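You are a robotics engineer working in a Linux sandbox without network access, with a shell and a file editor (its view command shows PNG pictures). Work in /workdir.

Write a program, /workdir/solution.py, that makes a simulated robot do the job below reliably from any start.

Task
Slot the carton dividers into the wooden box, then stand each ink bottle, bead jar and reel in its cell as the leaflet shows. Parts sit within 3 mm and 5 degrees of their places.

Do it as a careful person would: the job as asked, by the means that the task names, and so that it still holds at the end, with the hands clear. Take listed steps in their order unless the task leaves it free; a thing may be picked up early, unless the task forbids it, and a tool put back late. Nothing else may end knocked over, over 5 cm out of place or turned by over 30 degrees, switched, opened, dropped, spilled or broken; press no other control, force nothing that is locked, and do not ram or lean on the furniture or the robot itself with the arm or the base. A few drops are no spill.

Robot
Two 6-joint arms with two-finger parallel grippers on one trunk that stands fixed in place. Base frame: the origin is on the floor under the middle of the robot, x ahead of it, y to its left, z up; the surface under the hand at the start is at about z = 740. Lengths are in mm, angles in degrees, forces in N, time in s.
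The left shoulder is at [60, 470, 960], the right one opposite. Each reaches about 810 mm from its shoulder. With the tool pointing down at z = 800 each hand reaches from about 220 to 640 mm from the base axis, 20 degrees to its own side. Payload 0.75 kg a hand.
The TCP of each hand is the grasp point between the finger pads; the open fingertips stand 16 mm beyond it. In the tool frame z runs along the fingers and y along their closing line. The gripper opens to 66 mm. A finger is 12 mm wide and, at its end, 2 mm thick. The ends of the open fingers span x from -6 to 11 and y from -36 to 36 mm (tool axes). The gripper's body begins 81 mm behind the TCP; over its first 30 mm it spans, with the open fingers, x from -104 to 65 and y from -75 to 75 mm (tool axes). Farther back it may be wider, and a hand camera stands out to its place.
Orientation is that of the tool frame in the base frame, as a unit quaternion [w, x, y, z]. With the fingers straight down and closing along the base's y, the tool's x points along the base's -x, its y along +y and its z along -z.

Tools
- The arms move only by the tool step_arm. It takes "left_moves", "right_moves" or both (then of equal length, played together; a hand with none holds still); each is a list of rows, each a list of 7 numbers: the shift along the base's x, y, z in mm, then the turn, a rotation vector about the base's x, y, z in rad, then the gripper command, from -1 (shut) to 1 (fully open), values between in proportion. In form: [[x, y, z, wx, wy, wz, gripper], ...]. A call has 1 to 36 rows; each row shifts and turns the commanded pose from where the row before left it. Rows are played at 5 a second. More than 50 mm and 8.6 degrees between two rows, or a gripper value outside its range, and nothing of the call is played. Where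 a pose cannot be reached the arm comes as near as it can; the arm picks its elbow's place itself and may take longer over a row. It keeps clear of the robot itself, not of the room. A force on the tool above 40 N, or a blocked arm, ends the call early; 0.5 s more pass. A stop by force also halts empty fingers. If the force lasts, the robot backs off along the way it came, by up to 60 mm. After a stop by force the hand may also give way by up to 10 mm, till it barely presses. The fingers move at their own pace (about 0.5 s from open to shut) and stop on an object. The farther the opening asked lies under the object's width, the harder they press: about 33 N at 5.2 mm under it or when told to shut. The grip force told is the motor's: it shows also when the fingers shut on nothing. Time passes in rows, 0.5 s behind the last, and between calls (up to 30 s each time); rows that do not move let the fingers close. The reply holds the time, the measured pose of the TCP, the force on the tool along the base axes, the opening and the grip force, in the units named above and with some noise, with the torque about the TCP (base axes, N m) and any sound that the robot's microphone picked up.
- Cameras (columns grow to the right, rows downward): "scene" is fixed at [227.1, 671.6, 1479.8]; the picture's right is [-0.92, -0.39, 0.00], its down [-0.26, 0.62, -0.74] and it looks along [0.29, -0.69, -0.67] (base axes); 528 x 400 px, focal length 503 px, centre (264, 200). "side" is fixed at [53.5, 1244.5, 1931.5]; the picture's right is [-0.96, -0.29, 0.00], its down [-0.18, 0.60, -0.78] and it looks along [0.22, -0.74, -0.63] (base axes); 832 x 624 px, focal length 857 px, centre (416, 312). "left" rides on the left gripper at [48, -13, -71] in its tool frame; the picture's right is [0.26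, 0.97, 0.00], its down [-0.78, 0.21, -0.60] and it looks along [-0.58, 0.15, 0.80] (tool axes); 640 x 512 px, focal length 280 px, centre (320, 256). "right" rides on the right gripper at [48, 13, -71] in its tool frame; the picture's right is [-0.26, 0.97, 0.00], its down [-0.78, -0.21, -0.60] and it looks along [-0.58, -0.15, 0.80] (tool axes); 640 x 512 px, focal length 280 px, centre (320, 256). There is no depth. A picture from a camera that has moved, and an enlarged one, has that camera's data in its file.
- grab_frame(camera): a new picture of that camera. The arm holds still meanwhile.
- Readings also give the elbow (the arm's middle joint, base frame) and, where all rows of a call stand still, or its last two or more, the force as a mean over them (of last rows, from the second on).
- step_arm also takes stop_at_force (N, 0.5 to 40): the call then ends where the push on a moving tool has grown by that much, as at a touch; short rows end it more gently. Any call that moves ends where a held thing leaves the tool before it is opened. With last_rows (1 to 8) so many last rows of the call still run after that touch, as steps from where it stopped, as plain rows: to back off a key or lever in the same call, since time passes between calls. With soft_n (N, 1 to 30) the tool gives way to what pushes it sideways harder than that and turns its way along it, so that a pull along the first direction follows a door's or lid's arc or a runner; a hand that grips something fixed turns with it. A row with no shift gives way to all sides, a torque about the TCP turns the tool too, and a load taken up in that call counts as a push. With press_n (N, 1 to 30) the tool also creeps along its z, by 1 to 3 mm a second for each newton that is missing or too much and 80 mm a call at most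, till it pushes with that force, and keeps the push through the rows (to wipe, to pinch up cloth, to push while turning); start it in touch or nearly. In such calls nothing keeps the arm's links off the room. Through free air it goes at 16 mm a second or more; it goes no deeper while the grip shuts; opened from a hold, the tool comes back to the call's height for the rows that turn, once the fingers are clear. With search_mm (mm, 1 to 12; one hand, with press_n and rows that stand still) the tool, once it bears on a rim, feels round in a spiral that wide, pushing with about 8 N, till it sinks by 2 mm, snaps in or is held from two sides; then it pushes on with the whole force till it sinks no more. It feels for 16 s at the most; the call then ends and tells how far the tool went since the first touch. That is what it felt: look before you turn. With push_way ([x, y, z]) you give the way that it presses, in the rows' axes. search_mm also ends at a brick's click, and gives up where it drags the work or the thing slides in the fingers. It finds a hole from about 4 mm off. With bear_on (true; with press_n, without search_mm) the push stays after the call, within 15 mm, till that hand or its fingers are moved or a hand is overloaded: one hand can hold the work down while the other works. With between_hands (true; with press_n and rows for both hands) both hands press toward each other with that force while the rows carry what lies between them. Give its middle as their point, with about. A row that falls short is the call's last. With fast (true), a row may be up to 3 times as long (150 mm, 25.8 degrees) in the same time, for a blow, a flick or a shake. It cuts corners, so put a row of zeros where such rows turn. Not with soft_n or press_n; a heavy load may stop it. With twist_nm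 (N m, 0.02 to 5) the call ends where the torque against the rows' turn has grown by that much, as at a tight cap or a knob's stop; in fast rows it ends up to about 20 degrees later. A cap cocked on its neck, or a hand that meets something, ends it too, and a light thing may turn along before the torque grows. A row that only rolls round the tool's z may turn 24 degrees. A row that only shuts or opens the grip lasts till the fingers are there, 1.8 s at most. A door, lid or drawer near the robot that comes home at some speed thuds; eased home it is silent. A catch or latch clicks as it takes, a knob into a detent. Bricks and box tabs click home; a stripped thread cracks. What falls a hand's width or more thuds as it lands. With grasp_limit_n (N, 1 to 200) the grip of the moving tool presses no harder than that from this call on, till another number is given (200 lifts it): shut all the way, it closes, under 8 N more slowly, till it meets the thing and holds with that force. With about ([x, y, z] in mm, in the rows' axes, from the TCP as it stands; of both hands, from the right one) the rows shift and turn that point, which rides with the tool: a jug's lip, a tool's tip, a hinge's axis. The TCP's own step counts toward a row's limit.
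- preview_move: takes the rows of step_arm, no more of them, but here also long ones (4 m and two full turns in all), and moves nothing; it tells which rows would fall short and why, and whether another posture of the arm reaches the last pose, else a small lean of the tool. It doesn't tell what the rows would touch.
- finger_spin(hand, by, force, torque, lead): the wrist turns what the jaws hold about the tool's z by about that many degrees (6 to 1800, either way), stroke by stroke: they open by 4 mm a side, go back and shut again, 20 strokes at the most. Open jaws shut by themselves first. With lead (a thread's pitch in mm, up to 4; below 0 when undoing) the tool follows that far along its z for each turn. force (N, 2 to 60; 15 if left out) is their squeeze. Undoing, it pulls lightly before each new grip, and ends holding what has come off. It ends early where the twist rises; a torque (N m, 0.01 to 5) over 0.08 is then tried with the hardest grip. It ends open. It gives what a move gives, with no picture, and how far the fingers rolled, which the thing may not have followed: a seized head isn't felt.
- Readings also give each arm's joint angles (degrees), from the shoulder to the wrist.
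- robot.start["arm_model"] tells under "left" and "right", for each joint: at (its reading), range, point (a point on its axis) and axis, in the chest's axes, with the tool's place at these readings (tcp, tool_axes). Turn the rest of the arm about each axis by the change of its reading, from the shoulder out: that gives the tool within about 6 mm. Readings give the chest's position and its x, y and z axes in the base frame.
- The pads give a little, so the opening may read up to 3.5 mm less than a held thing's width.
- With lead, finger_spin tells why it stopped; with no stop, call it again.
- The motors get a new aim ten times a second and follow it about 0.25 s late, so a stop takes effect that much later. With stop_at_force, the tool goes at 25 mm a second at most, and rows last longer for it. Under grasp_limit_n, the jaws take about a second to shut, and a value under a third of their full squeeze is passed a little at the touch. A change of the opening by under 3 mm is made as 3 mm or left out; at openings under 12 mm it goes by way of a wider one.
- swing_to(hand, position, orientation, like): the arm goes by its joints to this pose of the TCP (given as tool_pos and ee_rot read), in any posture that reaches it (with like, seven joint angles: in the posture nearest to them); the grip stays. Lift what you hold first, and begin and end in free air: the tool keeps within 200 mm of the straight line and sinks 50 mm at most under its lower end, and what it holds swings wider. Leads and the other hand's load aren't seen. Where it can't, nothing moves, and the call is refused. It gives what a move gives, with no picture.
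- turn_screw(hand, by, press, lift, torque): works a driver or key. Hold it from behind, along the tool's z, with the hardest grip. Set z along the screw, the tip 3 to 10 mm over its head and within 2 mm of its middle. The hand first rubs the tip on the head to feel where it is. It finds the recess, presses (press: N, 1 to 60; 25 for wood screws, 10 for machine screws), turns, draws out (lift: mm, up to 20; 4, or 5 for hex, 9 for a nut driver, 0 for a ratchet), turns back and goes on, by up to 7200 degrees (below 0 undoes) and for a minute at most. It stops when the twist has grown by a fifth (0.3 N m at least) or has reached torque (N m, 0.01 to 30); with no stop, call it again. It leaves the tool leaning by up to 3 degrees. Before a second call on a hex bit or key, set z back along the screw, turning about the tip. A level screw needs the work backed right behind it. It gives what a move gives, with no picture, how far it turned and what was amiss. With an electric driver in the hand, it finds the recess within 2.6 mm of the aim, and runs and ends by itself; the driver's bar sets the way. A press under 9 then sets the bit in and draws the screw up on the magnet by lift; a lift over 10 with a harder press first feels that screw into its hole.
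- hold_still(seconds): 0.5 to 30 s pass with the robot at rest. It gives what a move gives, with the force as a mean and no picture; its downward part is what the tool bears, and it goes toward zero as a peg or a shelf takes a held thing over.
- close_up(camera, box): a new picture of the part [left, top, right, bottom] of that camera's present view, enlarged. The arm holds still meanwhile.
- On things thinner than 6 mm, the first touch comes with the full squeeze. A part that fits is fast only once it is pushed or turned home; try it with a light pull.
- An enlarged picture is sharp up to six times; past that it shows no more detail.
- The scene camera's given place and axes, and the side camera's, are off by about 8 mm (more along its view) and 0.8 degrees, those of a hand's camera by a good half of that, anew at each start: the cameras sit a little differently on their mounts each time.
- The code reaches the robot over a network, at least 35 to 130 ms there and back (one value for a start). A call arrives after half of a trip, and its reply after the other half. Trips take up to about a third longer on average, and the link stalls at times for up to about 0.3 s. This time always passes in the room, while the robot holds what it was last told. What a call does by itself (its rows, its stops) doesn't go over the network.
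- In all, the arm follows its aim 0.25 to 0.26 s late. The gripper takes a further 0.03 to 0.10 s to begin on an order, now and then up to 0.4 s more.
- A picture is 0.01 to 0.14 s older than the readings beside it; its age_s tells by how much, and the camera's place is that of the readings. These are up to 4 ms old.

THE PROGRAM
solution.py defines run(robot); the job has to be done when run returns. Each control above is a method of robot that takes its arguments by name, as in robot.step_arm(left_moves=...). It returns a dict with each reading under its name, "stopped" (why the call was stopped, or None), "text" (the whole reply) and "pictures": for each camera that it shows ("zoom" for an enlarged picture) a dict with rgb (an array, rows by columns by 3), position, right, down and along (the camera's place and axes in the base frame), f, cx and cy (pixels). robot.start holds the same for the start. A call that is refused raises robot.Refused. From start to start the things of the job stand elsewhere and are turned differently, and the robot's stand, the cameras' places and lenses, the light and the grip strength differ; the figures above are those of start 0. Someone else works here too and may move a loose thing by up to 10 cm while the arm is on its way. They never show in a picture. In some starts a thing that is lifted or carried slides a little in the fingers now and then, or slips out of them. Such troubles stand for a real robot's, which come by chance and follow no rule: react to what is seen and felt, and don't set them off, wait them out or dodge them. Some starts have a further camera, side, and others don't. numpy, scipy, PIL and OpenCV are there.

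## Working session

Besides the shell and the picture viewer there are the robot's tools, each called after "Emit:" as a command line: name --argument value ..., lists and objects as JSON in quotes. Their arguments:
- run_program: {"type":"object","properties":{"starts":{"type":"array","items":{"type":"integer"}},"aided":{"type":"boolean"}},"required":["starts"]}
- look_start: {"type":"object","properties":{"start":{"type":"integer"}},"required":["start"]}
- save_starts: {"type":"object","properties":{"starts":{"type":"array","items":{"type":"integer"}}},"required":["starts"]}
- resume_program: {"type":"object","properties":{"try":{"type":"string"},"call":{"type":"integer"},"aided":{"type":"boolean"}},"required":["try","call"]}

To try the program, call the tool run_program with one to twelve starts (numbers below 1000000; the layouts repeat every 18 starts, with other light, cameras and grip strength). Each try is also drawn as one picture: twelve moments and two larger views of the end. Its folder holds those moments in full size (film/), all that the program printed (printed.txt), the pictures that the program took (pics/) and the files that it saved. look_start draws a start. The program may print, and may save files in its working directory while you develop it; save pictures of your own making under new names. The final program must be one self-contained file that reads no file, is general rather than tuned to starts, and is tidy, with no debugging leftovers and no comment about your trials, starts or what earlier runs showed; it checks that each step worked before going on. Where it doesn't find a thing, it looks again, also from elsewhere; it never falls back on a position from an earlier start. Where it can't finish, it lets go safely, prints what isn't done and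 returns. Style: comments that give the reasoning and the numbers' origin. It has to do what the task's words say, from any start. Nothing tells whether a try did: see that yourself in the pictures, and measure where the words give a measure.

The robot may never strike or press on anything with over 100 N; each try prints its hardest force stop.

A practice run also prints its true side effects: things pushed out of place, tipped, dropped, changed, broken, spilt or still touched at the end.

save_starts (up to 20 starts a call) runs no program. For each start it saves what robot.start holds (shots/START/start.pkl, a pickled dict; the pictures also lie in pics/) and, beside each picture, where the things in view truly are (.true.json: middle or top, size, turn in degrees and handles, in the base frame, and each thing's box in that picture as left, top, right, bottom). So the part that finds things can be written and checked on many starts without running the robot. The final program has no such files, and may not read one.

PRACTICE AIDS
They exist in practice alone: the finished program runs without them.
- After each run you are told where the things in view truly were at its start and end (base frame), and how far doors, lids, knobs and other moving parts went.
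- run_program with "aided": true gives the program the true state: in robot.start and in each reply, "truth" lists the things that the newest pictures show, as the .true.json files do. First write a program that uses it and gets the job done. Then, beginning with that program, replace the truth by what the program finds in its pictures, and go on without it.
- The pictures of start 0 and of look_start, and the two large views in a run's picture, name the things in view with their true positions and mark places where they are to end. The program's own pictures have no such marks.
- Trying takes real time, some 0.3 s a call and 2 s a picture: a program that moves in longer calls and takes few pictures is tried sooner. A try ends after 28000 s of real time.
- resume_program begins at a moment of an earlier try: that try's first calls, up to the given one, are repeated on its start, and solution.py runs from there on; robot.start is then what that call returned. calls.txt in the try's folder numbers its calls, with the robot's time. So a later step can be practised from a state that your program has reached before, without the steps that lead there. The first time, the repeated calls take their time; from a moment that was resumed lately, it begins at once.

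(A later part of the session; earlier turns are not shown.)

Emit:
run_program --starts '[36,0]'

```text
start 36: the program crashed; ended at 275 s after 202 calls; force stops 0; side effects: none; picture: runs/009_start36/film.png
truly, at the start (base frame, mm): long divider middle [565.0, 245.0, 760.0], turned -90.0 degrees; long divider middle [605.0, 245.0, 760.0], turned -90.0 degrees; short divider middle [445.0, 245.0, 760.0], turned -90.0 degrees; short divider middle [485.0, 245.0, 760.0], turned -90.0 degrees; short divider middle [525.0, 245.0, 760.0], turned -90.0 degrees; red ink bottle middle [661.0, -35.0, 778.0], turned 47.0 degrees; yellow ink bottle middle [328.0, -10.0, 769.0], turned 44.0 degrees; green ink bottle middle [623.0, -328.0, 778.0], turned 136.0 degrees; blue ink bottle middle [507.0, -339.0, 778.0], turned 79.0 degrees; pink bead jar middle [408.0, -285.0, 772.0], turned 169.0 degrees; teal bead jar middle [681.0, 141.0, 772.0], turned -166.0 degrees; purple bead jar middle [651.0, -133.0, 772.0], turned 159.0 degrees; orange bead jar middle [635.0, 84.0, 772.0], turned 15.0 degrees; white thread reel middle [648.0, -197.0, 775.0], turned 157.0 degrees; brown thread reel middle [532.0, -235.0, 775.0], turned 127.0 degrees; grey thread reel middle [685.0, -364.0, 775.0], turned -20.0 degrees
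truly, at the end (base frame, mm): long divider middle [502.0, -14.0, 765.0], turned -90.0 degrees; long divider middle [547.0, -14.0, 765.0], turned -90.0 degrees; short divider middle [525.0, 31.0, 765.0], turned 0.0 degrees; short divider middle [485.0, 245.0, 760.0], turned -90.0 degrees; short divider middle [525.0, 245.0, 760.0], turned -90.0 degrees; red ink bottle middle [661.0, -35.0, 778.0], turned 47.0 degrees; yellow ink bottle middle [328.0, -10.0, 769.0], turned 44.0 degrees; green ink bottle middle [623.0, -328.0, 778.0], turned 136.0 degrees; blue ink bottle middle [570.0, -82.0, 783.0], turned 29.0 degrees; pink bead jar middle [408.0, -285.0, 772.0], turned 169.0 degrees; teal bead jar middle [681.0, 141.0, 772.0], turned -166.0 degrees; purple bead jar middle [527.0, -39.0, 777.0], turned 151.0 degrees; orange bead jar middle [635.0, 84.0, 772.0], turned 15.0 degrees; white thread reel middle [645.0, -112.0, 775.0], turned 146.0 degrees; brown thread reel middle [532.0, -235.0, 775.0], turned 127.0 degrees; grey thread reel middle [685.0, -364.0, 775.0], turned -20.0 degrees
                                                                                                                                                                                                                                                                                                                                                                                                                                                                                                                                                                                                                                                                                                                                                                                                                                                                                                                                                                                                                                                                                                                                                                                                                                                                                                                                        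                                                                                                                                                                                                                                                                                                                                                                                                                                                                                                                                                      
Traceback (most recent call last):
  File "solution.py", line 1646, in run
    try: run2(robot)
         ~~~~^^^^^^^
  File "solution.py", line 1653, in run2
    say(t.name,hopstr(h)); J.take(t,h); (J.slot_in if isinstance(t,Divider) else J.set_down)(t,h)
                           ~~~~~~^^^^^
  File "solution.py", line 1530, in take
    raise Failed(f"the {thing.name} is no longer where it was")
<run_path>.Failed: the white reel is no longer where it was

start 0: the program ran to its end; ended at 296 s after 230 calls; force stops 0; side effects: none; picture: runs/009_start0/film.png
truly, at the start (base frame, mm): long divider middle [565.0, 245.0, 760.0], turned -90.0 degrees; long divider middle [605.0, 245.0, 760.0], turned -90.0 degrees; short divider middle [445.0, 245.0, 760.0], turned -90.0 degrees; short divider middle [485.0, 245.0, 760.0], turned -90.0 degrees; short divider middle [525.0, 245.0, 760.0], turned -90.0 degrees; red ink bottle middle [661.0, -35.0, 778.0], turned 47.0 degrees; yellow ink bottle middle [328.0, -10.0, 769.0], turned 44.0 degrees; green ink bottle middle [623.0, -328.0, 778.0], turned 136.0 degrees; blue ink bottle middle [507.0, -339.0, 778.0], turned 79.0 degrees; pink bead jar middle [408.0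, -285.0, 772.0], turned 169.0 degrees; teal bead jar middle [681.0, 141.0, 772.0], turned -166.0 degrees; purple bead jar middle [651.0, -133.0, 772.0], turned 159.0 degrees; orange bead jar middle [635.0, 84.0, 772.0], turned 15.0 degrees; white thread reel middle [648.0, -197.0, 775.0], turned 157.0 degrees; brown thread reel middle [532.0, -235.0, 775.0], turned 127.0 degrees; grey thread reel middle [685.0, -364.0, 775.0], turned -20.0 degrees
truly, at the end (base frame, mm): long divider middle [502.0, -15.0, 765.0], turned -90.0 degrees; long divider middle [559.0, -15.0, 776.0], turned -98.0 degrees; short divider middle [534.0, 26.0, 790.0], turned 3.0 degrees; short divider middle [485.0, 245.0, 760.0], turned -90.0 degrees; short divider middle [525.0, 245.0, 760.0], turned -90.0 degrees; red ink bottle middle [661.0, -35.0, 778.0], turned 47.0 degrees; yellow ink bottle middle [328.0, -10.0, 769.0], turned 44.0 degrees; green ink bottle middle [623.0, -328.0, 778.0], turned 135.0 degrees; blue ink bottle middle [569.0, -84.0, 783.0], turned 28.0 degrees; pink bead jar middle [408.0, -285.0, 772.0], turned 169.0 degrees; teal bead jar middle [681.0, 141.0, 772.0], turned -166.0 degrees; purple bead jar middle [527.0, -38.0, 777.0], turned 153.0 degrees; orange bead jar middle [635.0, 84.0, 772.0], turned 15.0 degrees; white thread reel middle [480.0, 54.0, 780.0], turned -137.0 degrees; brown thread reel middle [532.0, -235.0, 775.0], turned 127.0 degrees; grey thread reel middle [685.0, -364.0, 775.0], turned -20.0 degrees
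```

```bash
cd /workdir && wc -l src/*.py && cat exp/first.py && ls runs | tail -8
```

```text
   29 src/00_dev.py
  102 src/01_base.py
  286 src/02_view.py
  329 src/03_arm.py
  197 src/04_things.py
  194 src/05_find.py
  207 src/06_plan.py
  200 src/07_hands.py
   99 src/08_job.py
   62 src/kin0.py
 1705 total
def run(robot):
    robot=Spy(robot)
    try: run2(robot)
    finally: dump(); print(' '*3000)
def run2(robot):
    mat,sc=find_mat(View(robot.start['pictures']['scene'])); S=Scene(mat); J=Job(robot,S); J.survey()
    say('missing',[t.name for t in [S.box]+S.dividers+S.items if t.pose is None])
    for t in [S.dividers[0],S.dividers[1],S.dividers[4],S.items[3],S.items[6],S.items[8]]:
        h=cheapest_hop(S,J.arms,t,[Place(t.pose),Place(S.box.pose@t.home,gape=LET_GO)]) if isinstance(t,Divider) else plan_item(S,J.arms,t)
        say(t.name,hopstr(h)); J.take(t,h); (J.slot_in if isinstance(t,Divider) else J.set_down)(t,h)
    J.look_at(J.arms[1],S.box.centre,200)
008_start22
008_start24
008_start29
008_start31
008_start32
008_start34
009_start0
009_start36
```

```bash
cd /workdir && cat src/00_dev.py src/01_base.py src/02_view.py
```

```text
import pickle, time  #DEV
LOG = []  #DEV
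CLOCK = [0.0, 0]  #DEV
def note(kind, arm=None, **k):  #DEV
    if "reply" in k:  #DEV
        r = k.pop("reply"); CLOCK[0] = r.get("t", CLOCK[0]); k.update(stopped=r["stopped"], text=r["text"] if r["stopped"] or "sound" in r["text"] else None)  #DEV
        if k["text"]: print("   !!", CLOCK, r["stopped"], [l for l in r["text"].split("\n") if not l.startswith(("left", "right", "chest", "t:"))])  #DEV
    if arm is not None:  #DEV
        P = arm.pose; k.update(hand=arm.hand, q=arm.q.copy(), aim=arm.aim_q.copy(), p=P.p, R=P.R, opening=arm.opening, squeeze=arm.squeeze, force=arm.force, trim=arm.trim.copy(), mount=(arm.mount.p, arm.mount.R))  #DEV
    LOG.append(dict(kind=kind, t=CLOCK[0], call=CLOCK[1], **k))  #DEV
def say(*a):  #DEV
    import numpy as np  #DEV
    print("%.0f/%d p%d" % (CLOCK[0], CLOCK[1], NPIC[0]), *[(str(np.round(v, 2).tolist()).replace(",", "") if isinstance(v, (np.ndarray, float, np.floating)) else v) for v in a])  #DEV
NPIC = [0]  #DEV
class Spy:  #DEV
    def __init__(s, robot): s.r = robot; s.start = robot.start; s.Refused = robot.Refused; s.truth = None  #DEV
    def __getattr__(s, n):  #DEV
        def f(**k):  #DEV
            CLOCK[1] += 1; r = getattr(s.r, n)(**k)  #DEV
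            if n in ("grab_frame", "close_up"): NPIC[0] += 1  #DEV
            s.truth = r.get("truth") or s.truth  #DEV
            return r  #DEV
        return f  #DEV
def noteview(job, arm, v, **k):  #DEV
    S = job.scene; note("view", arm, n=NPIC[0], cam=(v.pose.p, v.pose.R), light=v.light, mat=(S.mat.p, S.mat.R), located=v.located, things=[t.pose and (t.pose.p, t.pose.R) for t in [S.box] + S.dividers + S.items], held=arm.held and arm.held.name, **k)  #DEV
def hopstr(h):  #DEV
    if h is None: return "NONE"  #DEV
    t = h.grasp.tool; return "%s%d%s x%d h%d>%s(%.1f)" % (h.arm.hand[0].upper(), round(np.arccos(-t.R[2, 2]) / DEG), "f" if t.R[1, 1] < 0 else "", t(PAD)[0], t(PAD)[2], "" if h.last else "%d,%d%s" % (*h.end.p[:2], "" if h.end.R[2, 2] > .5 else "L"), h.cost)  #DEV
def dump(): pickle.dump(LOG, open("log.pkl", "wb"))  #DEV
"""Slot the dividers into the supply box, then stand the bottles, jars and reels in their cells.

The arms' readings are off by several degrees, so nothing is placed by them alone. Each hand picture is
fitted to the grid printed on the work mat, which tells where the hand truly is; the box, the parts and
the fingers are measured in the same pictures. The readings only bridge the way from one picture to the
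next. Lengths are in mm and angles in rad, unless said otherwise.
"""
import itertools

import cv2
import numpy as np
from scipy.optimize import least_squares, linear_sum_assignment
from scipy.spatial.distance import cdist
from scipy.spatial.transform import Rotation

DEG = np.pi / 180
X, Y, Z = np.eye(3)

TABLE_Z = 740.0                     # from the robot's description
MAT_Z = 749.0                       # the mat is 9 mm thick
MAT_HALF = np.array([150.0, 380.0])
GRID = 20.0                         # pitch of the mat's lines; every fifth from its middle is bold


class Failed(Exception):
    """A step did not work out."""


def unit(v):
    return v / (np.linalg.norm(v, axis=-1, keepdims=True) + 1e-12)


def norm(v):
    return np.linalg.norm(v, axis=-1)


def dot(a, b):
    return (a * b).sum(-1)


def rot_x(a):
    c, s = np.cos(a), np.sin(a)
    return np.array([[1, 0, 0], [0, c, -s], [0, s, c]])


def rot_y(a):
    c, s = np.cos(a), np.sin(a)
    return np.array([[c, 0, s], [0, 1, 0], [-s, 0, c]])


def rot_z(a):
    c, s = np.cos(a), np.sin(a)
    return np.array([[c, -s, 0], [s, c, 0], [0, 0, 1]])


def rot(vector):
    return cv2.Rodrigues(np.asarray(vector, float))[0]


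def rotvec(R):
    return Rotation.from_matrix(R).as_rotvec()


def turn_between(a, b):
    """The shortest rotation vector that takes one direction to another."""
    return unit(np.cross(a, b)) * np.arctan2(norm(np.cross(a, b)), a @ b)


def wrap(a):
    return (a + np.pi) % (2 * np.pi) - np.pi


class Pose:
    """A rigid frame: origin p, axes in the columns of R. Calling it maps its points outward."""

    def __init__(self, p=(0, 0, 0), R=np.eye(3)):
        self.p, self.R = np.array(p, float), R

    def __matmul__(self, other):
        return Pose(self.p + self.R @ other.p, self.R @ other.R)

    def __call__(self, points):
        return np.asarray(points, float) @ self.R.T + self.p

    def local(self, points):
        return (points - self.p) @ self.R

    def inv(self):
        return Pose(-self.R.T @ self.p, self.R.T)

    def shifted(self, d):
        return Pose(self.p + d, self.R)

    def nudged(self, d):
        """Shifted by d[:3] and turned about its own origin by d[3:], both in the outer axes."""
        return Pose(self.p + d[:3], rot(d[3:]) @ self.R)

    def minus(self, other):
        """The nudge that takes the other pose to this one."""
        return np.r_[self.p - other.p, rotvec(self.R @ other.R.T)]


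# ---------------------------------------------------------------- pictures

def blur(image, sigma):
    return cv2.GaussianBlur(image, (0, 0), sigma)


def sample(image, uv):
    """The image's values at any array of pixel places."""
    flat = np.clip(uv, -1e4, 1e4).astype(np.float32).reshape(-1, 2)
    padded = np.zeros(((len(flat) // 1024 + 1) * 1024, 2), np.float32)
    padded[:len(flat)] = flat
    out = cv2.remap(image, padded.reshape(-1, 1024, 2), None, cv2.INTER_LINEAR, borderMode=cv2.BORDER_REPLICATE)
    return out.reshape((-1,) + image.shape[2:])[:len(flat)].reshape(uv.shape[:-1] + image.shape[2:])


class View:
    """A picture and its camera. Colours are kept as logarithms: light and colour cast then only add."""

    def __init__(self, picture):
        u, _, vt = np.linalg.svd(np.stack([picture[k] for k in ("right", "down", "along")], 1))
        self.told = Pose(picture["position"], u @ vt)
        self.pose = self.told
        self.f = float(picture["f"])
        self.centre = np.array([picture["cx"], picture["cy"]]) - 0.5
        self.rgb = np.asarray(picture["rgb"])
        self.log = np.log(self.rgb.astype(np.float32) + 8)      # the 8 calms the grain in the dark
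        self.smooth = blur(self.log, 0.8)
        self.hidden = np.zeros(self.rgb.shape[:2], np.uint8)    # what the hand's own fingers cover
        self.light = np.zeros(3)
        self.located = False

    def px(self, points):
        p = self.pose.local(points)
        return p[..., :2] / np.maximum(p[..., 2:], 1e-2) * self.f + self.centre

    def ray(self, uv):
        return unit(np.concatenate([(uv - self.centre) / self.f, np.ones_like(uv[..., :1])], -1) @ self.pose.R.T)

    def at_height(self, uv, z):
        d = self.ray(np.asarray(uv, float))
        return self.pose.p + d * (z - self.pose.p[2]) / np.minimum(d[..., 2:], -1e-3)

    def inside(self, uv, margin=3):
        size = np.array(self.hidden.shape[::-1])
        return np.all((uv > margin) & (uv < size - 1 - margin), axis=-1)

    def shows(self, uv):
        return self.inside(uv) & (sample(self.hidden, uv) == 0)

    def paint(self, mask, points):
        """Fill in what the hull of these points covers in the picture."""
        points = points[self.pose.local(points)[:, 2] > 5]
        if len(points) > 2:
            cv2.fillConvexPoly(mask, cv2.convexHull(np.round(self.px(points)).astype(np.int32)), 255)
        return mask


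def corners(low, high):
    return np.array(list(itertools.product(*zip(low, high))), float)


def along_lines(lines, step):
    """Points about a step apart on straight pieces (a, b), and the direction at each."""
    points, ways = [], []
    for a, b in lines:
        a, b = np.array(a, float), np.array(b, float)
        n = max(1, round(norm(b - a) / step))
        points.append(a + np.outer((np.arange(n) + 0.5) / n, b - a))
        ways.append(np.tile(unit(b - a), (n, 1)))
    return np.concatenate(points), np.concatenate(ways)


def image_normals(view, points, ways):
    uv = view.px(points)
    tangent = unit(view.px(points + 0.1 * ways) - uv)
    return uv, np.stack([tangent[..., 1], -tangent[..., 0]], -1)


def edge_offsets(view, uv, normal, reach):
    """How many pixels along each normal the best colour step lies, and how strong it is."""
    offsets = np.arange(-reach - 1.5, reach + 1.6, 0.5)
    beside = np.stack([-normal[:, 1], normal[:, 0]], -1)[:, None, None] * np.array([-1.5, 0, 1.5])[:, None]
    places = uv[:, None, None] + offsets[:, None, None] * normal[:, None, None] + beside
    line = np.exp(sample(view.log, places)).mean(2)
    # Dividing by the wider surroundings' level counts dark and bright edges alike without shifting them.
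    step = norm((line[:, 4:] + line[:, 3:-1] - line[:, 1:-3] - line[:, :-4]) / (2 * line.mean(1, keepdims=True) + 20))
    offsets = offsets[2:-2]
    peak = (step[:, 1:-1] >= step[:, :-2]) & (step[:, 1:-1] >= step[:, 2:])
    merit = peak * np.sqrt(step[:, 1:-1]) * np.exp(-0.7 * (offsets[1:-1] / reach) ** 2)
    i, rows = merit.argmax(1) + 1, np.arange(len(uv))
    a, b, c = step[rows, i - 1], step[rows, i], step[rows, i + 1]
    fine = np.clip(0.25 * (a - c) / np.minimum(a - 2 * b + c, -1e-9), -0.3, 0.3)
    return offsets[i] + fine, b * (merit.max(1) > 0)


class Fit:
    """Result of fit_edges: the numbers, their spread, and how many outline points lie on an edge."""

    def __init__(self, x, info, hits, shown):
        self.x, self.info, self.hits, self.shown = x, info, hits, shown
        self.spread = np.sqrt(np.diag(np.linalg.inv(info)))
        self.share = hits / max(shown, 1)


def fit_edges(outline, spread, views, reaches=(6, 3, 2), in_sight=None):
    """Find the numbers x (expected: zero, give or take spread) that lay an outline on the pictures' edges.

    outline(x, view) gives points, their directions, and which of them face the camera;
    in_sight(view, points) tells which points no other thing hides.
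    """
    spread = np.asarray(spread, float)
    x, eye = np.zeros(len(spread)), np.eye(len(spread))
    fit = Fit(x, np.diag(spread ** -2), 0, 0)
    unblocked = [in_sight(view, outline(x, view)[0]) if in_sight else True for view in views]
    for reach in reaches:
        slopes, misses, weights = [], [], []
        for view, free in zip(views, unblocked):
            points, ways, facing = outline(x, view)
            uv, normal = image_normals(view, points, ways)
            use = facing & free & view.shows(uv)
            if use.sum() < 3:
                continue
            uv, normal = uv[use], normal[use]
            miss, strength = edge_offsets(view, uv, normal, reach)
            moved = [view.px(outline(x + 0.01 * spread * e, view)[0][use]) for e in eye]
            slopes.append(np.stack([((m - uv) * normal).sum(1) / 0.01 for m in moved], 1))
            misses.append(miss)
            weights.append(np.clip((strength - 0.04) / 0.08, 0, 1))     # grain alone makes steps of 0.04
        if not slopes:
            return fit
        J, miss, weight = np.concatenate(slopes), np.concatenate(misses), np.concatenate(weights)
        d = np.zeros(len(x))
        for scale in np.geomspace(reach, max(0.7, reach / 4), 7):
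            w = weight / (1 + ((J @ d - miss) / scale) ** 2) ** 2
            H = (J.T * w) @ J + eye
            d = np.linalg.solve(H, (J.T * w) @ miss - x / spread)
        x = x + d * spread
        hits = (weight * (np.abs(J @ d - miss) < 1.0)).sum()
        fit = Fit(x, H / np.outer(spread, spread), hits, len(miss))
    return fit


# ---------------------------------------------------------------- the mat

MAT_COLOUR = np.log(np.array([145.0, 110.0, 85.0]) + 8)     # the light that all colours here refer to

# The grid in pieces of one pitch: their middles from the mat's middle, and the direction across each.
_pieces = np.array([(x, y + 10, 0, 1, 0, 0) for x in range(-120, 121, 20) for y in range(-360, 360, 20)]
                   + [(x + 10, y, 0, 0, 1, 0) for x in range(-140, 140, 20) for y in range(-360, 361, 20)], float)
GRID_AT, GRID_ACROSS = _pieces[:, :3], _pieces[:, 3:]


def mat_coloured(log):
    red, yellow = log[..., 0] - log[..., 1], log[..., 1] - log[..., 2]
    return (red > 0.16) & (red < 0.48) & (yellow > 0.06) & (yellow < 0.45)


def find_mat(view):
    """The mat's pose, to 2 cm or so, from a fixed camera: the rectangle that is brown within, not around."""
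    cell = 5.0
    xs, ys = np.arange(100, 1000, cell), np.arange(-800, 800, cell)
    uv = view.px(np.stack([*np.meshgrid(xs, ys, indexing="ij"), np.full((len(xs), len(ys)), MAT_Z)], -1))
    log = sample(blur(view.log, 1), uv)
    level = log.mean(-1)
    pale = (log[..., 0] - log[..., 2] < 0.3) & (level > np.median(level[view.inside(uv)]))
    vote = ((mat_coloured(log) * 1.0 - pale) * view.inside(uv)).astype(np.float32)
    best = []
    for yaw in np.arange(-30, 31, 1.5) * DEG:
        around = np.stack([*np.meshgrid(np.arange(-70, 71), np.arange(-90, 91), indexing="ij")], -1) * cell
        out = (np.abs(around @ rot_z(yaw)[:2, :2]) - MAT_HALF).max(-1)
        kernel = ((out < 0) * 2.0 - (out < 40)) * (out > -60)
        score = cv2.filter2D(vote, -1, kernel.astype(np.float32), borderType=cv2.BORDER_CONSTANT)
        i, j = np.unravel_index(score.argmax(), score.shape)
        best.append((score[i, j] / np.abs(kernel).sum(), xs[i], ys[j], yaw))
    score, x, y, yaw = max(best)
    return Pose([x, y, MAT_Z], rot_z(yaw)), score


class GridFit:
    """Moves a view's camera until the mat's grid lies on the pale lines in the picture."""

    def __init__(self, view, mat, cover):
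        self.view, self.mat = view, mat
        self.at, self.across = mat(GRID_AT), GRID_ACROSS @ mat.R.T
        smooth, grey = blur(view.log, 1.5), view.log.mean(2)
        level = smooth.mean(2)
        slope = np.hypot(cv2.Sobel(level, cv2.CV_32F, 1, 0), cv2.Sobel(level, cv2.CV_32F, 0, 1)) / 8
        bare = mat_coloured(smooth) & (slope < 0.035) & (cover == 0)    # real edges are steeper than the lines
        self.bare = cv2.erode(bare.astype(np.uint8), np.ones((5, 5))).astype(np.float32)
        self.ridge = np.clip(blur(grey, 0.8) - blur(grey, 2.5), -0.12, 0.12) * self.bare
        self.smooth = smooth

    def profiles(self, half, step):
        """For each piece in sight: its brightness from side to side, and how a camera nudge shifts it."""
        view, along = self.view, np.cross(Z, self.across)
        uv, normal = image_normals(view, self.at, along)
        scale = np.abs(((view.px(self.at + self.across) - uv) * normal).sum(1))     # pixels per mm
        use = np.flatnonzero(view.inside(uv, 5) & (scale > 0.45) & (sample(self.bare, uv) > 0.5))
        offsets = np.arange(-half, half + 1e-6, step)
        places = view.px(self.at[use, None, None] + offsets[:, None, None] * self.across[use, None, None]
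                         + np.linspace(-9, 9, 19)[:, None] * along[use, None, None])
        sight, n = self.at[use] - view.pose.p, self.across[use].copy()
        n[:, 2] = -(sight * n).sum(1) / sight[:, 2]
        return use, offsets, sample(self.ridge, places).mean(2), np.c_[n, np.cross(sight, n)], scale[use]

    def search(self, mm, rad):
        """Try many heights and turns; under the right ones all lines are off by the same part of a pitch."""
        rng = np.random.default_rng(0)
        for shrink in (1, 0.35):
            use, offsets, profile, J, _ = self.profiles(GRID / 2, 0.25)
            phase = np.clip(profile.max(1), 0, 0.012) ** 2 * np.exp(2j * np.pi * offsets[profile.argmax(1)] / GRID)
            spread = np.array([0, 0, mm, rad, rad, rad]) * shrink
            tries = rng.normal(size=(2000, 6)) * spread
            for jitter in (0.3, 0.12, 0.05, 0.02):
                sums = np.exp(2j * np.pi / GRID * (tries @ J.T)) @ (phase[:, None] * GRID_ACROSS[use, :2])
                order = np.argsort(-np.abs(sums).sum(1))
                best, shift = tries[order[0]].copy(), -np.angle(sums[order[0]]) * GRID / (2 * np.pi)
                tries = np.repeat(tries[order[:15]], 30, 0) + rng.normal(size=(450, 6)) * spread * jitter
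            best[:2] = self.mat.R[:2, :2] @ shift
            self.view.pose = self.view.pose.nudged(best)

    def count_lines(self, expected, mm):
        """The grid repeats: shift by whole pitches, so that the bold lines and the mat's rim fit too."""
        use, _, profile, _, scale = self.profiles(1.0, 0.25)
        power = np.log(np.maximum(profile.max(1), 0.002) / np.minimum(scale, 2.0))
        for axis in (0, 1):
            mine = (GRID_ACROSS[use, axis] > 0) & (profile.max(1) > 0.003)
            if mine.sum() < 5:
                continue
            line, bold = np.round(GRID_AT[use[mine], axis] / GRID), power[mine] - np.median(power[mine])
            way, steps = self.mat.R[:, axis], np.arange(-5, 6)
            off = (self.view.pose.p - expected) @ way
            score = [np.clip(bold[(line + k) % 5 == 0] - 0.3, -0.5, 0.5).sum() * 2 - 0.5 * ((off + k * GRID) / mm) ** 2
                     + self.rim_fits(axis, k * GRID) for k in steps]
            self.view.pose = self.view.pose.shifted(way * GRID * steps[np.argmax(score)])

    def rim_fits(self, axis, shift):
        """At how many places along the mat's two rims it is brown just within and not just outside."""
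        along = np.outer(np.arange(-MAT_HALF[1 - axis], MAT_HALF[1 - axis], 10), (Y, X)[axis])
        across = np.outer([1, -1], MAT_HALF[axis] + np.array([-6, 14])) - shift
        uv = self.view.px(self.mat(along + across[:, :, None, None] * (X, Y)[axis]))
        brown = mat_coloured(sample(self.smooth, uv))
        return (self.view.shows(uv).all(1) & brown[:, 0] & ~brown[:, 1]).sum()

    def refine(self):
        """Least squares on the lines' middles. Gives the information matrix, or None if the fit is poor."""
        start, prior = self.view.pose, np.diag([1 / 5.0] * 3 + [1 / 0.02] * 3) ** 2
        for half in (3.5, 1.5, 1.5):
            use, offsets, profile, J, scale = self.profiles(half, 0.125)
            top = profile.argmax(1)
            clear = (top > 0) & (top < len(offsets) - 1) & (profile.max(1) > 0.004)
            if clear.sum() < 12:
                return None
            crest = np.clip(profile - 0.6 * profile.max(1, keepdims=True), 0, None)[clear]
            A, miss = (J * scale[:, None])[clear], -(crest @ offsets) / crest.sum(1) * scale[clear]
            d = np.zeros(6)
            for px in (3, 1.5, 0.8, 0.5, 0.4, 0.4):
                w = 1 / (1 + ((A @ d - miss) / px) ** 2) ** 2 / 0.25 ** 2
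                H = (A.T * w) @ A
                d = np.linalg.solve(H + prior, (A.T * w) @ miss + prior @ start.minus(self.view.pose))
            self.view.pose = self.view.pose.nudged(d)
        good = use[clear][np.abs(A @ d - miss) < 0.5]
        if len(good) < 0.65 * clear.sum() or GRID_ACROSS[good, :2].sum(0).min() < 4:
            return None
        self.view.light = np.median(sample(self.smooth, self.view.px(self.at[good] + 5 * self.across[good])), 0) - MAT_COLOUR
        return H


def locate_view(view, mat, cover, mm, rad):
    """Correct a view's pose, which is good to about mm and rad. Gives the fit's information, or None."""
    grid, expected = GridFit(view, mat, cover), view.pose
    if mm < 4:
        info = grid.refine()
        if info is not None and norm(view.pose.p - expected.p) < 7:
            return info
        view.pose = expected
    grid.search(mm, rad)
    if grid.refine() is not None:
        grid.count_lines(expected.p, 1.5 * mm)
        info, moved = grid.refine(), view.pose.minus(expected)
        if info is not None and norm(moved[:3]) < 5 * mm and norm(moved[3:]) < 5 * rad:
            return info
    view.pose = expected
    return None
```

```bash
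cd /workdir && cat src/03_arm.py
```

```text
# ---------------------------------------------------------------- the arms

# Link lengths as in the arm model. The upper arm is cranked: 300 mm up and 59.55 mm ahead.
UPPER, CRANK, FORE, HAND = np.hypot(59.55, 300), np.arctan2(300, 59.55), 300.0, 199.74
STRAIGHT = np.pi / 2 - CRANK        # the elbow's reading when the arm is stretched
LINK_TO_TOOL = np.array([[0.0, 0, 1], [0, 1, 0], [-1, 0, 0]])
OPEN = 66.0

# Joints in the order waist, shoulder, elbow, forearm roll, wrist, hand roll. A joint rests anywhere within
# STICKS of where its aim would put it, and lands within about SCATTER when it does move.
STICKS = np.array([0.25, 0.70, 0.40, 0.06, 0.06, 0.12]) * DEG
SCATTER = np.array([0.08, 0.13, 0.15, 0.1, 0.1, 0.1]) * DEG
SAG = np.array([0, 0.095, 0.095, 0.6, 0.5, 0]) * DEG       # how far it hangs under its aim, per N m

# A finger's corners: tool x, outward from half the opening, tool z. It is a wedge, and toes in by 6 degrees.
TIP_NEAR, TIP_FAR, TIP_OUTER = (7.74, -0.17, 15.4), (-2.04, -0.17, 15.4), (7.74, 2.04, 15.4)
ROOT_FAR, BACK_OUTER = (-24.05, 5.98, -45), (13.52, 15.14, -14)
FINGER_OUTLINE = along_lines([(TIP_NEAR, TIP_FAR), (TIP_FAR, ROOT_FAR), (TIP_OUTER, BACK_OUTER)], 1.25)
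FINGER_HULL = np.array([TIP_NEAR, TIP_FAR, TIP_OUTER, (-2.04, 2.04, 15.4), ROOT_FAR, BACK_OUTER,
                        (-12.7, 15.1, -14), (21, 5, -45), (21, 27, -40), (-24, 27, -40),
                        (22, 6, -62), (22, 28, -62), (-24, 6, -62), (-24, 28, -62)])


def on_finger(points, side, opening):
    return (np.asarray(points, float) + Y * opening / 2) * [1, side, 1]


def tool_axes(heading, lean, flipped=False):
    """Fingers down, their tips swung toward the heading by lean; the camera is behind them unless flipped."""
    return rot_z(heading) @ rot_y(-lean) @ np.diag([1.0, -1, -1] if flipped else [-1.0, 1, -1])


class Chain:
    """Kinematics of one arm."""

    def __init__(self, shoulder):
        self.shoulder = np.array(shoulder, float)

    def frames(self, q):
        """A point on each joint's axis, the axes, and the tool's pose."""
        waist = rot_z(q[0])
        elbow = self.shoulder + waist @ rot_y(q[1] - CRANK)[:, 0] * UPPER
        fore = waist @ rot_y(q[1] + q[2] - np.pi / 2) @ rot_x(q[3])
        wrist = elbow + fore[:, 0] * FORE
        R = fore @ rot_y(q[4]) @ rot_x(q[5]) @ LINK_TO_TOOL
        points = np.array([self.shoulder, self.shoulder, elbow, wrist, wrist, wrist])
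        axes = np.array([Z, waist[:, 1], waist[:, 1], fore[:, 0], fore[:, 1], R[:, 2]])
        return points, axes, Pose(wrist + R[:, 2] * HAND, R)

    def forward(self, q):
        return self.frames(q)[2]

    def jacobian(self, q, point=(0, 0, 0)):
        points, axes, tool = self.frames(q)
        return np.r_[np.cross(axes, tool(point) - points).T, axes.T]

    def load(self, q):
        """Gravity's torque on each joint in N m, with rough link masses: only its course matters."""
        points, axes, tool = self.frames(q)
        shoulder, elbow, wrist = points[1:4]
        torque = np.zeros(6)
        for kg, at, joints in ((0.8, 0.3 * shoulder + 0.7 * elbow, 2), (1.1, (elbow + wrist) / 2, 3),
                               (1.1, tool([-13, 0, -114]), 6)):
            lever = at - points[:joints]
            torque[:joints] += 9.81e-3 * kg * (lever[:, 0] * axes[:joints, 1] - lever[:, 1] * axes[:joints, 0])
        return torque

    def inverse(self, pose, near=None):
        """The joints for a pose or an array of poses, elbow up. Out of reach, the arm comes out straight."""
        x, y, z = np.moveaxis(pose.R, -1, 0)
        w = pose.p - z * HAND - self.shoulder
        d = np.clip(norm(w), 50, UPPER + FORE - 1e-6)
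        waist, rise = np.arctan2(w[..., 1], w[..., 0]), np.arctan2(w[..., 2], norm(w[..., :2]))
        upper = rise + np.arccos((UPPER ** 2 + d * d - FORE ** 2) / (2 * UPPER * d))
        fore = rise - np.arccos((FORE ** 2 + d * d - UPPER ** 2) / (2 * FORE * d))
        ahead = np.stack([np.cos(fore) * np.cos(waist), np.cos(fore) * np.sin(waist), np.sin(fore)], -1)
        side = np.stack([-np.sin(waist), np.cos(waist), 0 * waist], -1)
        q = np.stack([waist, CRANK - upper, STRAIGHT + upper - fore,
                      np.arctan2(dot(side, z), dot(np.cross(side, ahead), z)), np.arccos(np.clip(dot(ahead, z), -1, 1)),
                      np.arctan2(dot(ahead, y), -dot(ahead, x))], -1)
        return q if near is None else near + wrap(q - near)


class Arm:
    """One arm: what it reads, where it truly is, and moves that make up for its friction."""

    # Expected size of what makes the readings wrong: six joint zeros, six gives under load, the mat's place.
    ERRORS = np.r_[0.02, 0.03, 0.035, 0.04, 0.04, 0.04, 1e-6, 0.001, 0.003, 0.01, 0.01, 0.03, 25, 25, 3]

    def __init__(self, robot, hand):
        self.robot, self.hand, self.sign = robot, hand, (-1 if hand == "left" else 1)
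        start = robot.start
        self.chain = Chain(np.add(start["chest position"], start["arm_model"][hand]["point"][1]))
        self.read(start)
        told = self.chain.forward(self.q).inv() @ View(start["pictures"][hand]).told
        self.mount = Pose([48, 12.7 * self.sign, -70.8], told.R)
        self.errors, self.samples = np.zeros(len(self.ERRORS)), []
        self.rest, self.rest_at = np.zeros(6), self.q     # what the last picture adds to the model, and where
        self.trim = np.zeros(6)                           # learnt part of how far the joints hang off their aim
        self.aim_q = self.q - self.hang(self.q)
        self.aim = self.chain.forward(self.aim_q)
        self.grip = OPEN
        self.held, self.hold = None, None                 # the thing in the fingers, and its pose in the tool
        self.width = 0.0
        self.light = np.zeros(3)

    def read(self, reply):
        """Take the joints from a reply, sharpened by the tool's pose, which is told more finely."""
        j, s = np.radians(reply[self.hand + "_joint angles"]), self.sign
        q = np.array([s * j[0], j[1], j[3], s * j[4], j[5], s * j[6]])
        told = Pose(reply[self.hand + "_tool_pos"], Rotation.from_quat(np.roll(reply[self.hand + "_ee_rot"], -1)).as_matrix())
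        weight = np.array([1 / 0.07] * 3 + [1 / 0.0006] * 3)
        J = self.chain.jacobian(q) * weight[:, None]
        self.q = q + np.linalg.solve(J.T @ J + np.eye(6) / 0.0007 ** 2, J.T @ (weight * told.minus(self.chain.forward(q))))
        self.opening = reply[self.hand + "_gripper_width"]
        self.squeeze = reply[self.hand + "_finger_force"]
        self.force = np.array(reply[self.hand + "_ft_force"], float)

    # -- where the hand truly is

    def modelled(self, q, errors, load):
        return self.chain.forward(q + errors[:6] + errors[6:12] * load).shifted(errors[12:])

    def nearness(self, q):
        return np.exp(-(((q - self.rest_at) / [0.3, 0.5, 0.9, 0.9, 0.9, 1.2]) ** 2).sum())

    def true_pose(self, q):
        return self.modelled(q, self.errors, self.chain.load(q)).nudged(self.rest * self.nearness(q))

    @property
    def pose(self):
        return self.true_pose(self.q)

    def rough_joints(self, pose):
        return self.chain.inverse(pose.shifted(-self.errors[12:])) - self.errors[:6]

    def joints(self, pose, near=None):
        """The readings at which the hand truly has this pose."""
        q = self.rough_joints(pose)
        q = q if near is None else near + wrap(q - near)
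        plain = pose.nudged(-self.rest * self.nearness(q)).shifted(-self.errors[12:])
        return self.chain.inverse(plain, q) - self.errors[:6] - self.errors[6:12] * self.chain.load(q)

    def learn(self, camera, info):
        """Take in a picture's true camera pose: refit the model at a new posture, keep the rest as local."""
        model_info = np.diag([1 / 0.7] * 3 + [1 / 0.003] * 3) ** 2
        if all(np.abs(self.q - s[0]).max() > 12 * DEG for s in self.samples) and len(self.samples) < 40:
            weight = np.linalg.cholesky(np.linalg.inv(np.linalg.inv(info) + np.linalg.inv(model_info))).T
            self.samples.append((self.q, self.chain.load(self.q), camera, weight))

            def misses(e):
                return np.concatenate([e] + [w @ seen.minus(self.modelled(q, e * self.ERRORS, load) @ self.mount)
                                             for q, load, seen, w in self.samples])
            self.errors = self.ERRORS * least_squares(misses, self.errors / self.ERRORS, loss="soft_l1", f_scale=2,
                                                      max_nfev=30 if len(self.samples) < 5 else 3).x
            self.rest = np.zeros(6)
        expected = self.pose @ self.mount
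        camera = expected.nudged(np.linalg.solve(info + model_info, info @ camera.minus(expected)))
        self.rest = (camera @ self.mount.inv()).minus(self.modelled(self.q, self.errors, self.chain.load(self.q)))
        self.rest_at = self.q
        return camera

    def picture(self):
        view = View(self.robot.grab_frame(camera=self.hand)["pictures"][self.hand])
        view.pose, view.opening = self.mount, self.opening
        self.hide_fingers(view)
        view.pose = self.pose @ self.mount
        return view

    def close_up(self, whole, points, margin=12):
        """An enlarged picture around the points, right after the whole picture."""
        uv, size = whole.px(points), np.array(whole.hidden.shape[::-1])
        half = size / 2 * np.clip(((np.ptp(uv, axis=0) + 2 * margin) / size).max(), 1 / 5, 1)
        middle = np.clip((uv.min(0) + uv.max(0)) / 2, half, size - half)
        box = [int(round(v)) for v in np.r_[middle - half, middle + half]]
        view = View(self.robot.close_up(camera=self.hand, box=box)["pictures"]["zoom"])
        view.pose, view.opening = self.mount, self.opening
        self.hide_fingers(view)
        view.pose, view.light, view.located = whole.pose @ whole.told.inv() @ view.told, whole.light, whole.located
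        return view

    def hide_fingers(self, view):
        for side in (-1, 1):
            view.paint(view.hidden, on_finger(FINGER_HULL, side, self.opening))
        view.hidden = cv2.dilate(view.hidden, np.ones((7, 7)), iterations=round(view.f / 280))

    def measure_mount(self, views):
        """Where the camera sits on the hand, from the fingers' outlines at different openings."""
        told = self.mount

        def outline(x, view):
            points, ways = FINGER_OUTLINE
            sides = np.repeat([-1, 1], len(points))
            camera = start.nudged(x)
            back = told @ camera.inv()
            inner_shows = view.opening / 2 - sides * camera.p[1] > 8
            return (back(np.concatenate([on_finger(points, s, view.opening) for s in (-1, 1)])),
                    np.concatenate([on_finger(ways, s, 0) for s in (-1, 1)]) @ back.R.T,
                    inner_shows | np.tile(points[:, 0] > TIP_NEAR[0], 2))

        def contrast(shift):
            total = 0
            for view, red in zip(views, reds):
                points, ways, facing = outline(np.r_[shift, 0, 0, 0], view)
                uv, normal = image_normals(view, points[facing], ways[facing])
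                total += np.minimum(np.abs(np.subtract(*sample(red, np.stack([uv + 3 * normal, uv - 3 * normal])))), 0.5).mean()
            return total
        start, reds = told, [blur(v.log[..., 0], 1) for v in views]
        for view in views:
            view.pose, view.hidden = told, np.zeros_like(view.hidden)
        start = told.shifted(max(itertools.product(np.arange(-12.5, 13, 2.5), repeat=3), key=contrast))
        fit = fit_edges(outline, [3, 3, 3, 0.005, 0.005, 0.005], views, (8, 4, 2, 2))
        if fit.share > 0.6:
            self.mount = start.nudged(fit.x)
        return fit.share > 0.6

    # -- moving

    def hang(self, q):
        return SAG * self.chain.load(q) + self.trim

    def play(self, aims, grips=None, **options):
        """Send joint aims, one a row. Gives why the robot stopped, if it did."""
        grips = [self.grip] * len(aims) if grips is None else grips
        for first in range(0, len(aims), 36):
            rows = []
            for q, grip in zip(aims[first:first + 36], grips[first:first + 36]):
                pose = self.chain.forward(q)
                rows.append([*pose.minus(self.aim).tolist(), float(np.clip(2 * grip / OPEN - 1, -1, 1))])
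                self.aim, self.aim_q, self.grip = pose, q, grip
            reply = self.robot.step_arm(**{self.hand + "_moves": rows}, **options)
            self.read(reply)
            note("play", self, reply=reply, rows=len(rows))  #DEV
            if reply["stopped"]:
                # The robot has dropped its aim and taken up one where it stands.
                self.trim = np.zeros(6)
                self.aim_q = self.q - self.hang(self.q)
                self.aim = self.chain.forward(self.aim_q)
                return str(reply["stopped"])
        return None

    def follow(self, path, moving=True, opening=None, touching=False):
        """Go through these joint readings, with each aim ahead by as much as the joint sticks."""
        begin, last, way, aims = self.q, self.q, np.zeros(6), []
        for q in path:
            way = np.where(np.abs(q - last) > 1e-5, np.sign(q - last), way) * moving
            aims += self.between(aims[-1] if aims else self.aim_q, q - self.hang(q) + way * STICKS, 48, 8.3 * DEG)
            last = q
        long_way = norm(self.chain.forward(last).p - self.chain.forward(begin).p) > 25
        rest = 2 if opening not in (None, self.grip) else int(long_way)
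        stopped = self.play(aims + aims[-1:] * rest, [self.grip] * len(aims) + [opening or self.grip] * rest)
        if not stopped and not touching:
            # A joint that has slid shows where the middle of its play lies; one that stuck shows a limit.
            miss = self.q - last
            slid = way * (self.q - begin) > 0.06 * DEG
            self.trim += np.clip(miss, -DEG, DEG) * np.where(slid, 0.5, np.where(way != 0, 0.8, 0.3))
        return stopped

    def between(self, a, b, mm, rad):
        """Even steps in the joints from a to b, none longer for the tool than given."""
        n = int(np.abs(b - a).max() / (12 * DEG)) + 1
        while True:
            path = [a + (b - a) * t for t in np.linspace(0, 1, n + 1)]
            poses = [self.chain.forward(q) for q in path]
            steps = np.array([p.minus(o) for o, p in zip(poses, poses[1:])])
            worst = max(norm(steps[:, :3]).max() / mm, norm(steps[:, 3:]).max() / rad)
            if worst <= 1:
                return path[1:]
            n = max(n + 1, int(np.ceil(n * worst)))

    def straight(self, begin, q, end, mm):
        """Joint readings along the straight way between two true poses."""
        d, path = end.minus(begin), []
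        n = int(np.ceil(max(norm(d[:3]) / mm, norm(d[3:]) / (6 * DEG), 1e-3)))
        for t in np.linspace(0, 1, n + 1)[1:]:
            q = self.joints(begin.nudged(d * t), q)
            path.append(q)
        return path

    def line(self, goal, mm=12.0, **options):
        """Straight to a true pose, by mm a row. A joint that has next to nothing to do stays stuck."""
        path = self.straight(self.pose, self.q, goal, mm)
        return self.follow(path, np.abs(np.array(path) - self.q).max(0) > 0.6 * SCATTER, **options)

    def through(self, goals, mm):
        """Straight from goal to goal, where the tool may touch something: what it then misses is not learnt."""
        path, pose = [self.q], self.pose
        for goal in goals:
            path += self.straight(pose, path[-1], goal, mm)
            pose = goal
        return self.follow(path[1:], np.abs(np.array(path) - self.q).max(0) > 0.6 * SCATTER, touching=True)

    def miss(self, goal, point):
        """Shift of a point of the tool, and turn, that are still lacking."""
        pose = self.pose
        return np.r_[goal(point) - pose(point), rotvec(goal.R @ pose.R.T)]

    def nudge(self, goal, within, point=(0, 0, 0), rows=1):
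        """One small correction, by those joints that serve best: a heavy one that moves adds its scatter."""
        J, miss, plans = self.chain.jacobian(self.q, point) / within[:, None], self.miss(goal, point) / within, []
        for heavy in itertools.product((0, 1), repeat=3):
            moving = np.array(heavy + (1, 1, 1))
            A = J * moving
            step = np.linalg.solve(A.T @ A + np.eye(6) / (8 * DEG) ** 2, A.T @ miss)
            plans.append((((A @ step - miss) ** 2).sum() + ((A * SCATTER) ** 2).sum(), step))
        step = min(plans, key=lambda plan: plan[0])[1]
        return self.follow([self.q + step * (i + 1) / rows for i in range(rows)])

    def settle(self, goal, within, point=(0, 0, 0), tries=8):
        """Correct until the pose is within these six limits (mm along, rad about x, y and z)."""
        for _ in range(tries):
            if np.all(np.abs(self.miss(goal, point)) < within):
                return True
            if self.nudge(goal, within, point):
                return False
            note("settle", self, miss=self.miss(goal, point))  #DEV
        return bool(np.all(np.abs(self.miss(goal, point)) < within))

    def set_grip(self, *openings, **options):
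        """Work the fingers, with the heavy joints' aims in the middle of their play, where they stay put."""
        q = np.where(STICKS > 0.2 * DEG, self.q - self.hang(self.q), self.aim_q)
        return self.play([q] * (len(openings) + 1), [openings[0], *openings], **options)


def limits(flat, height, tilt, yaw=None):
    """Limits for settle: mm sideways and in height, degrees of tilt and of yaw."""
    return np.array([flat, flat, height, tilt * DEG, tilt * DEG, (yaw or tilt) * DEG])
```

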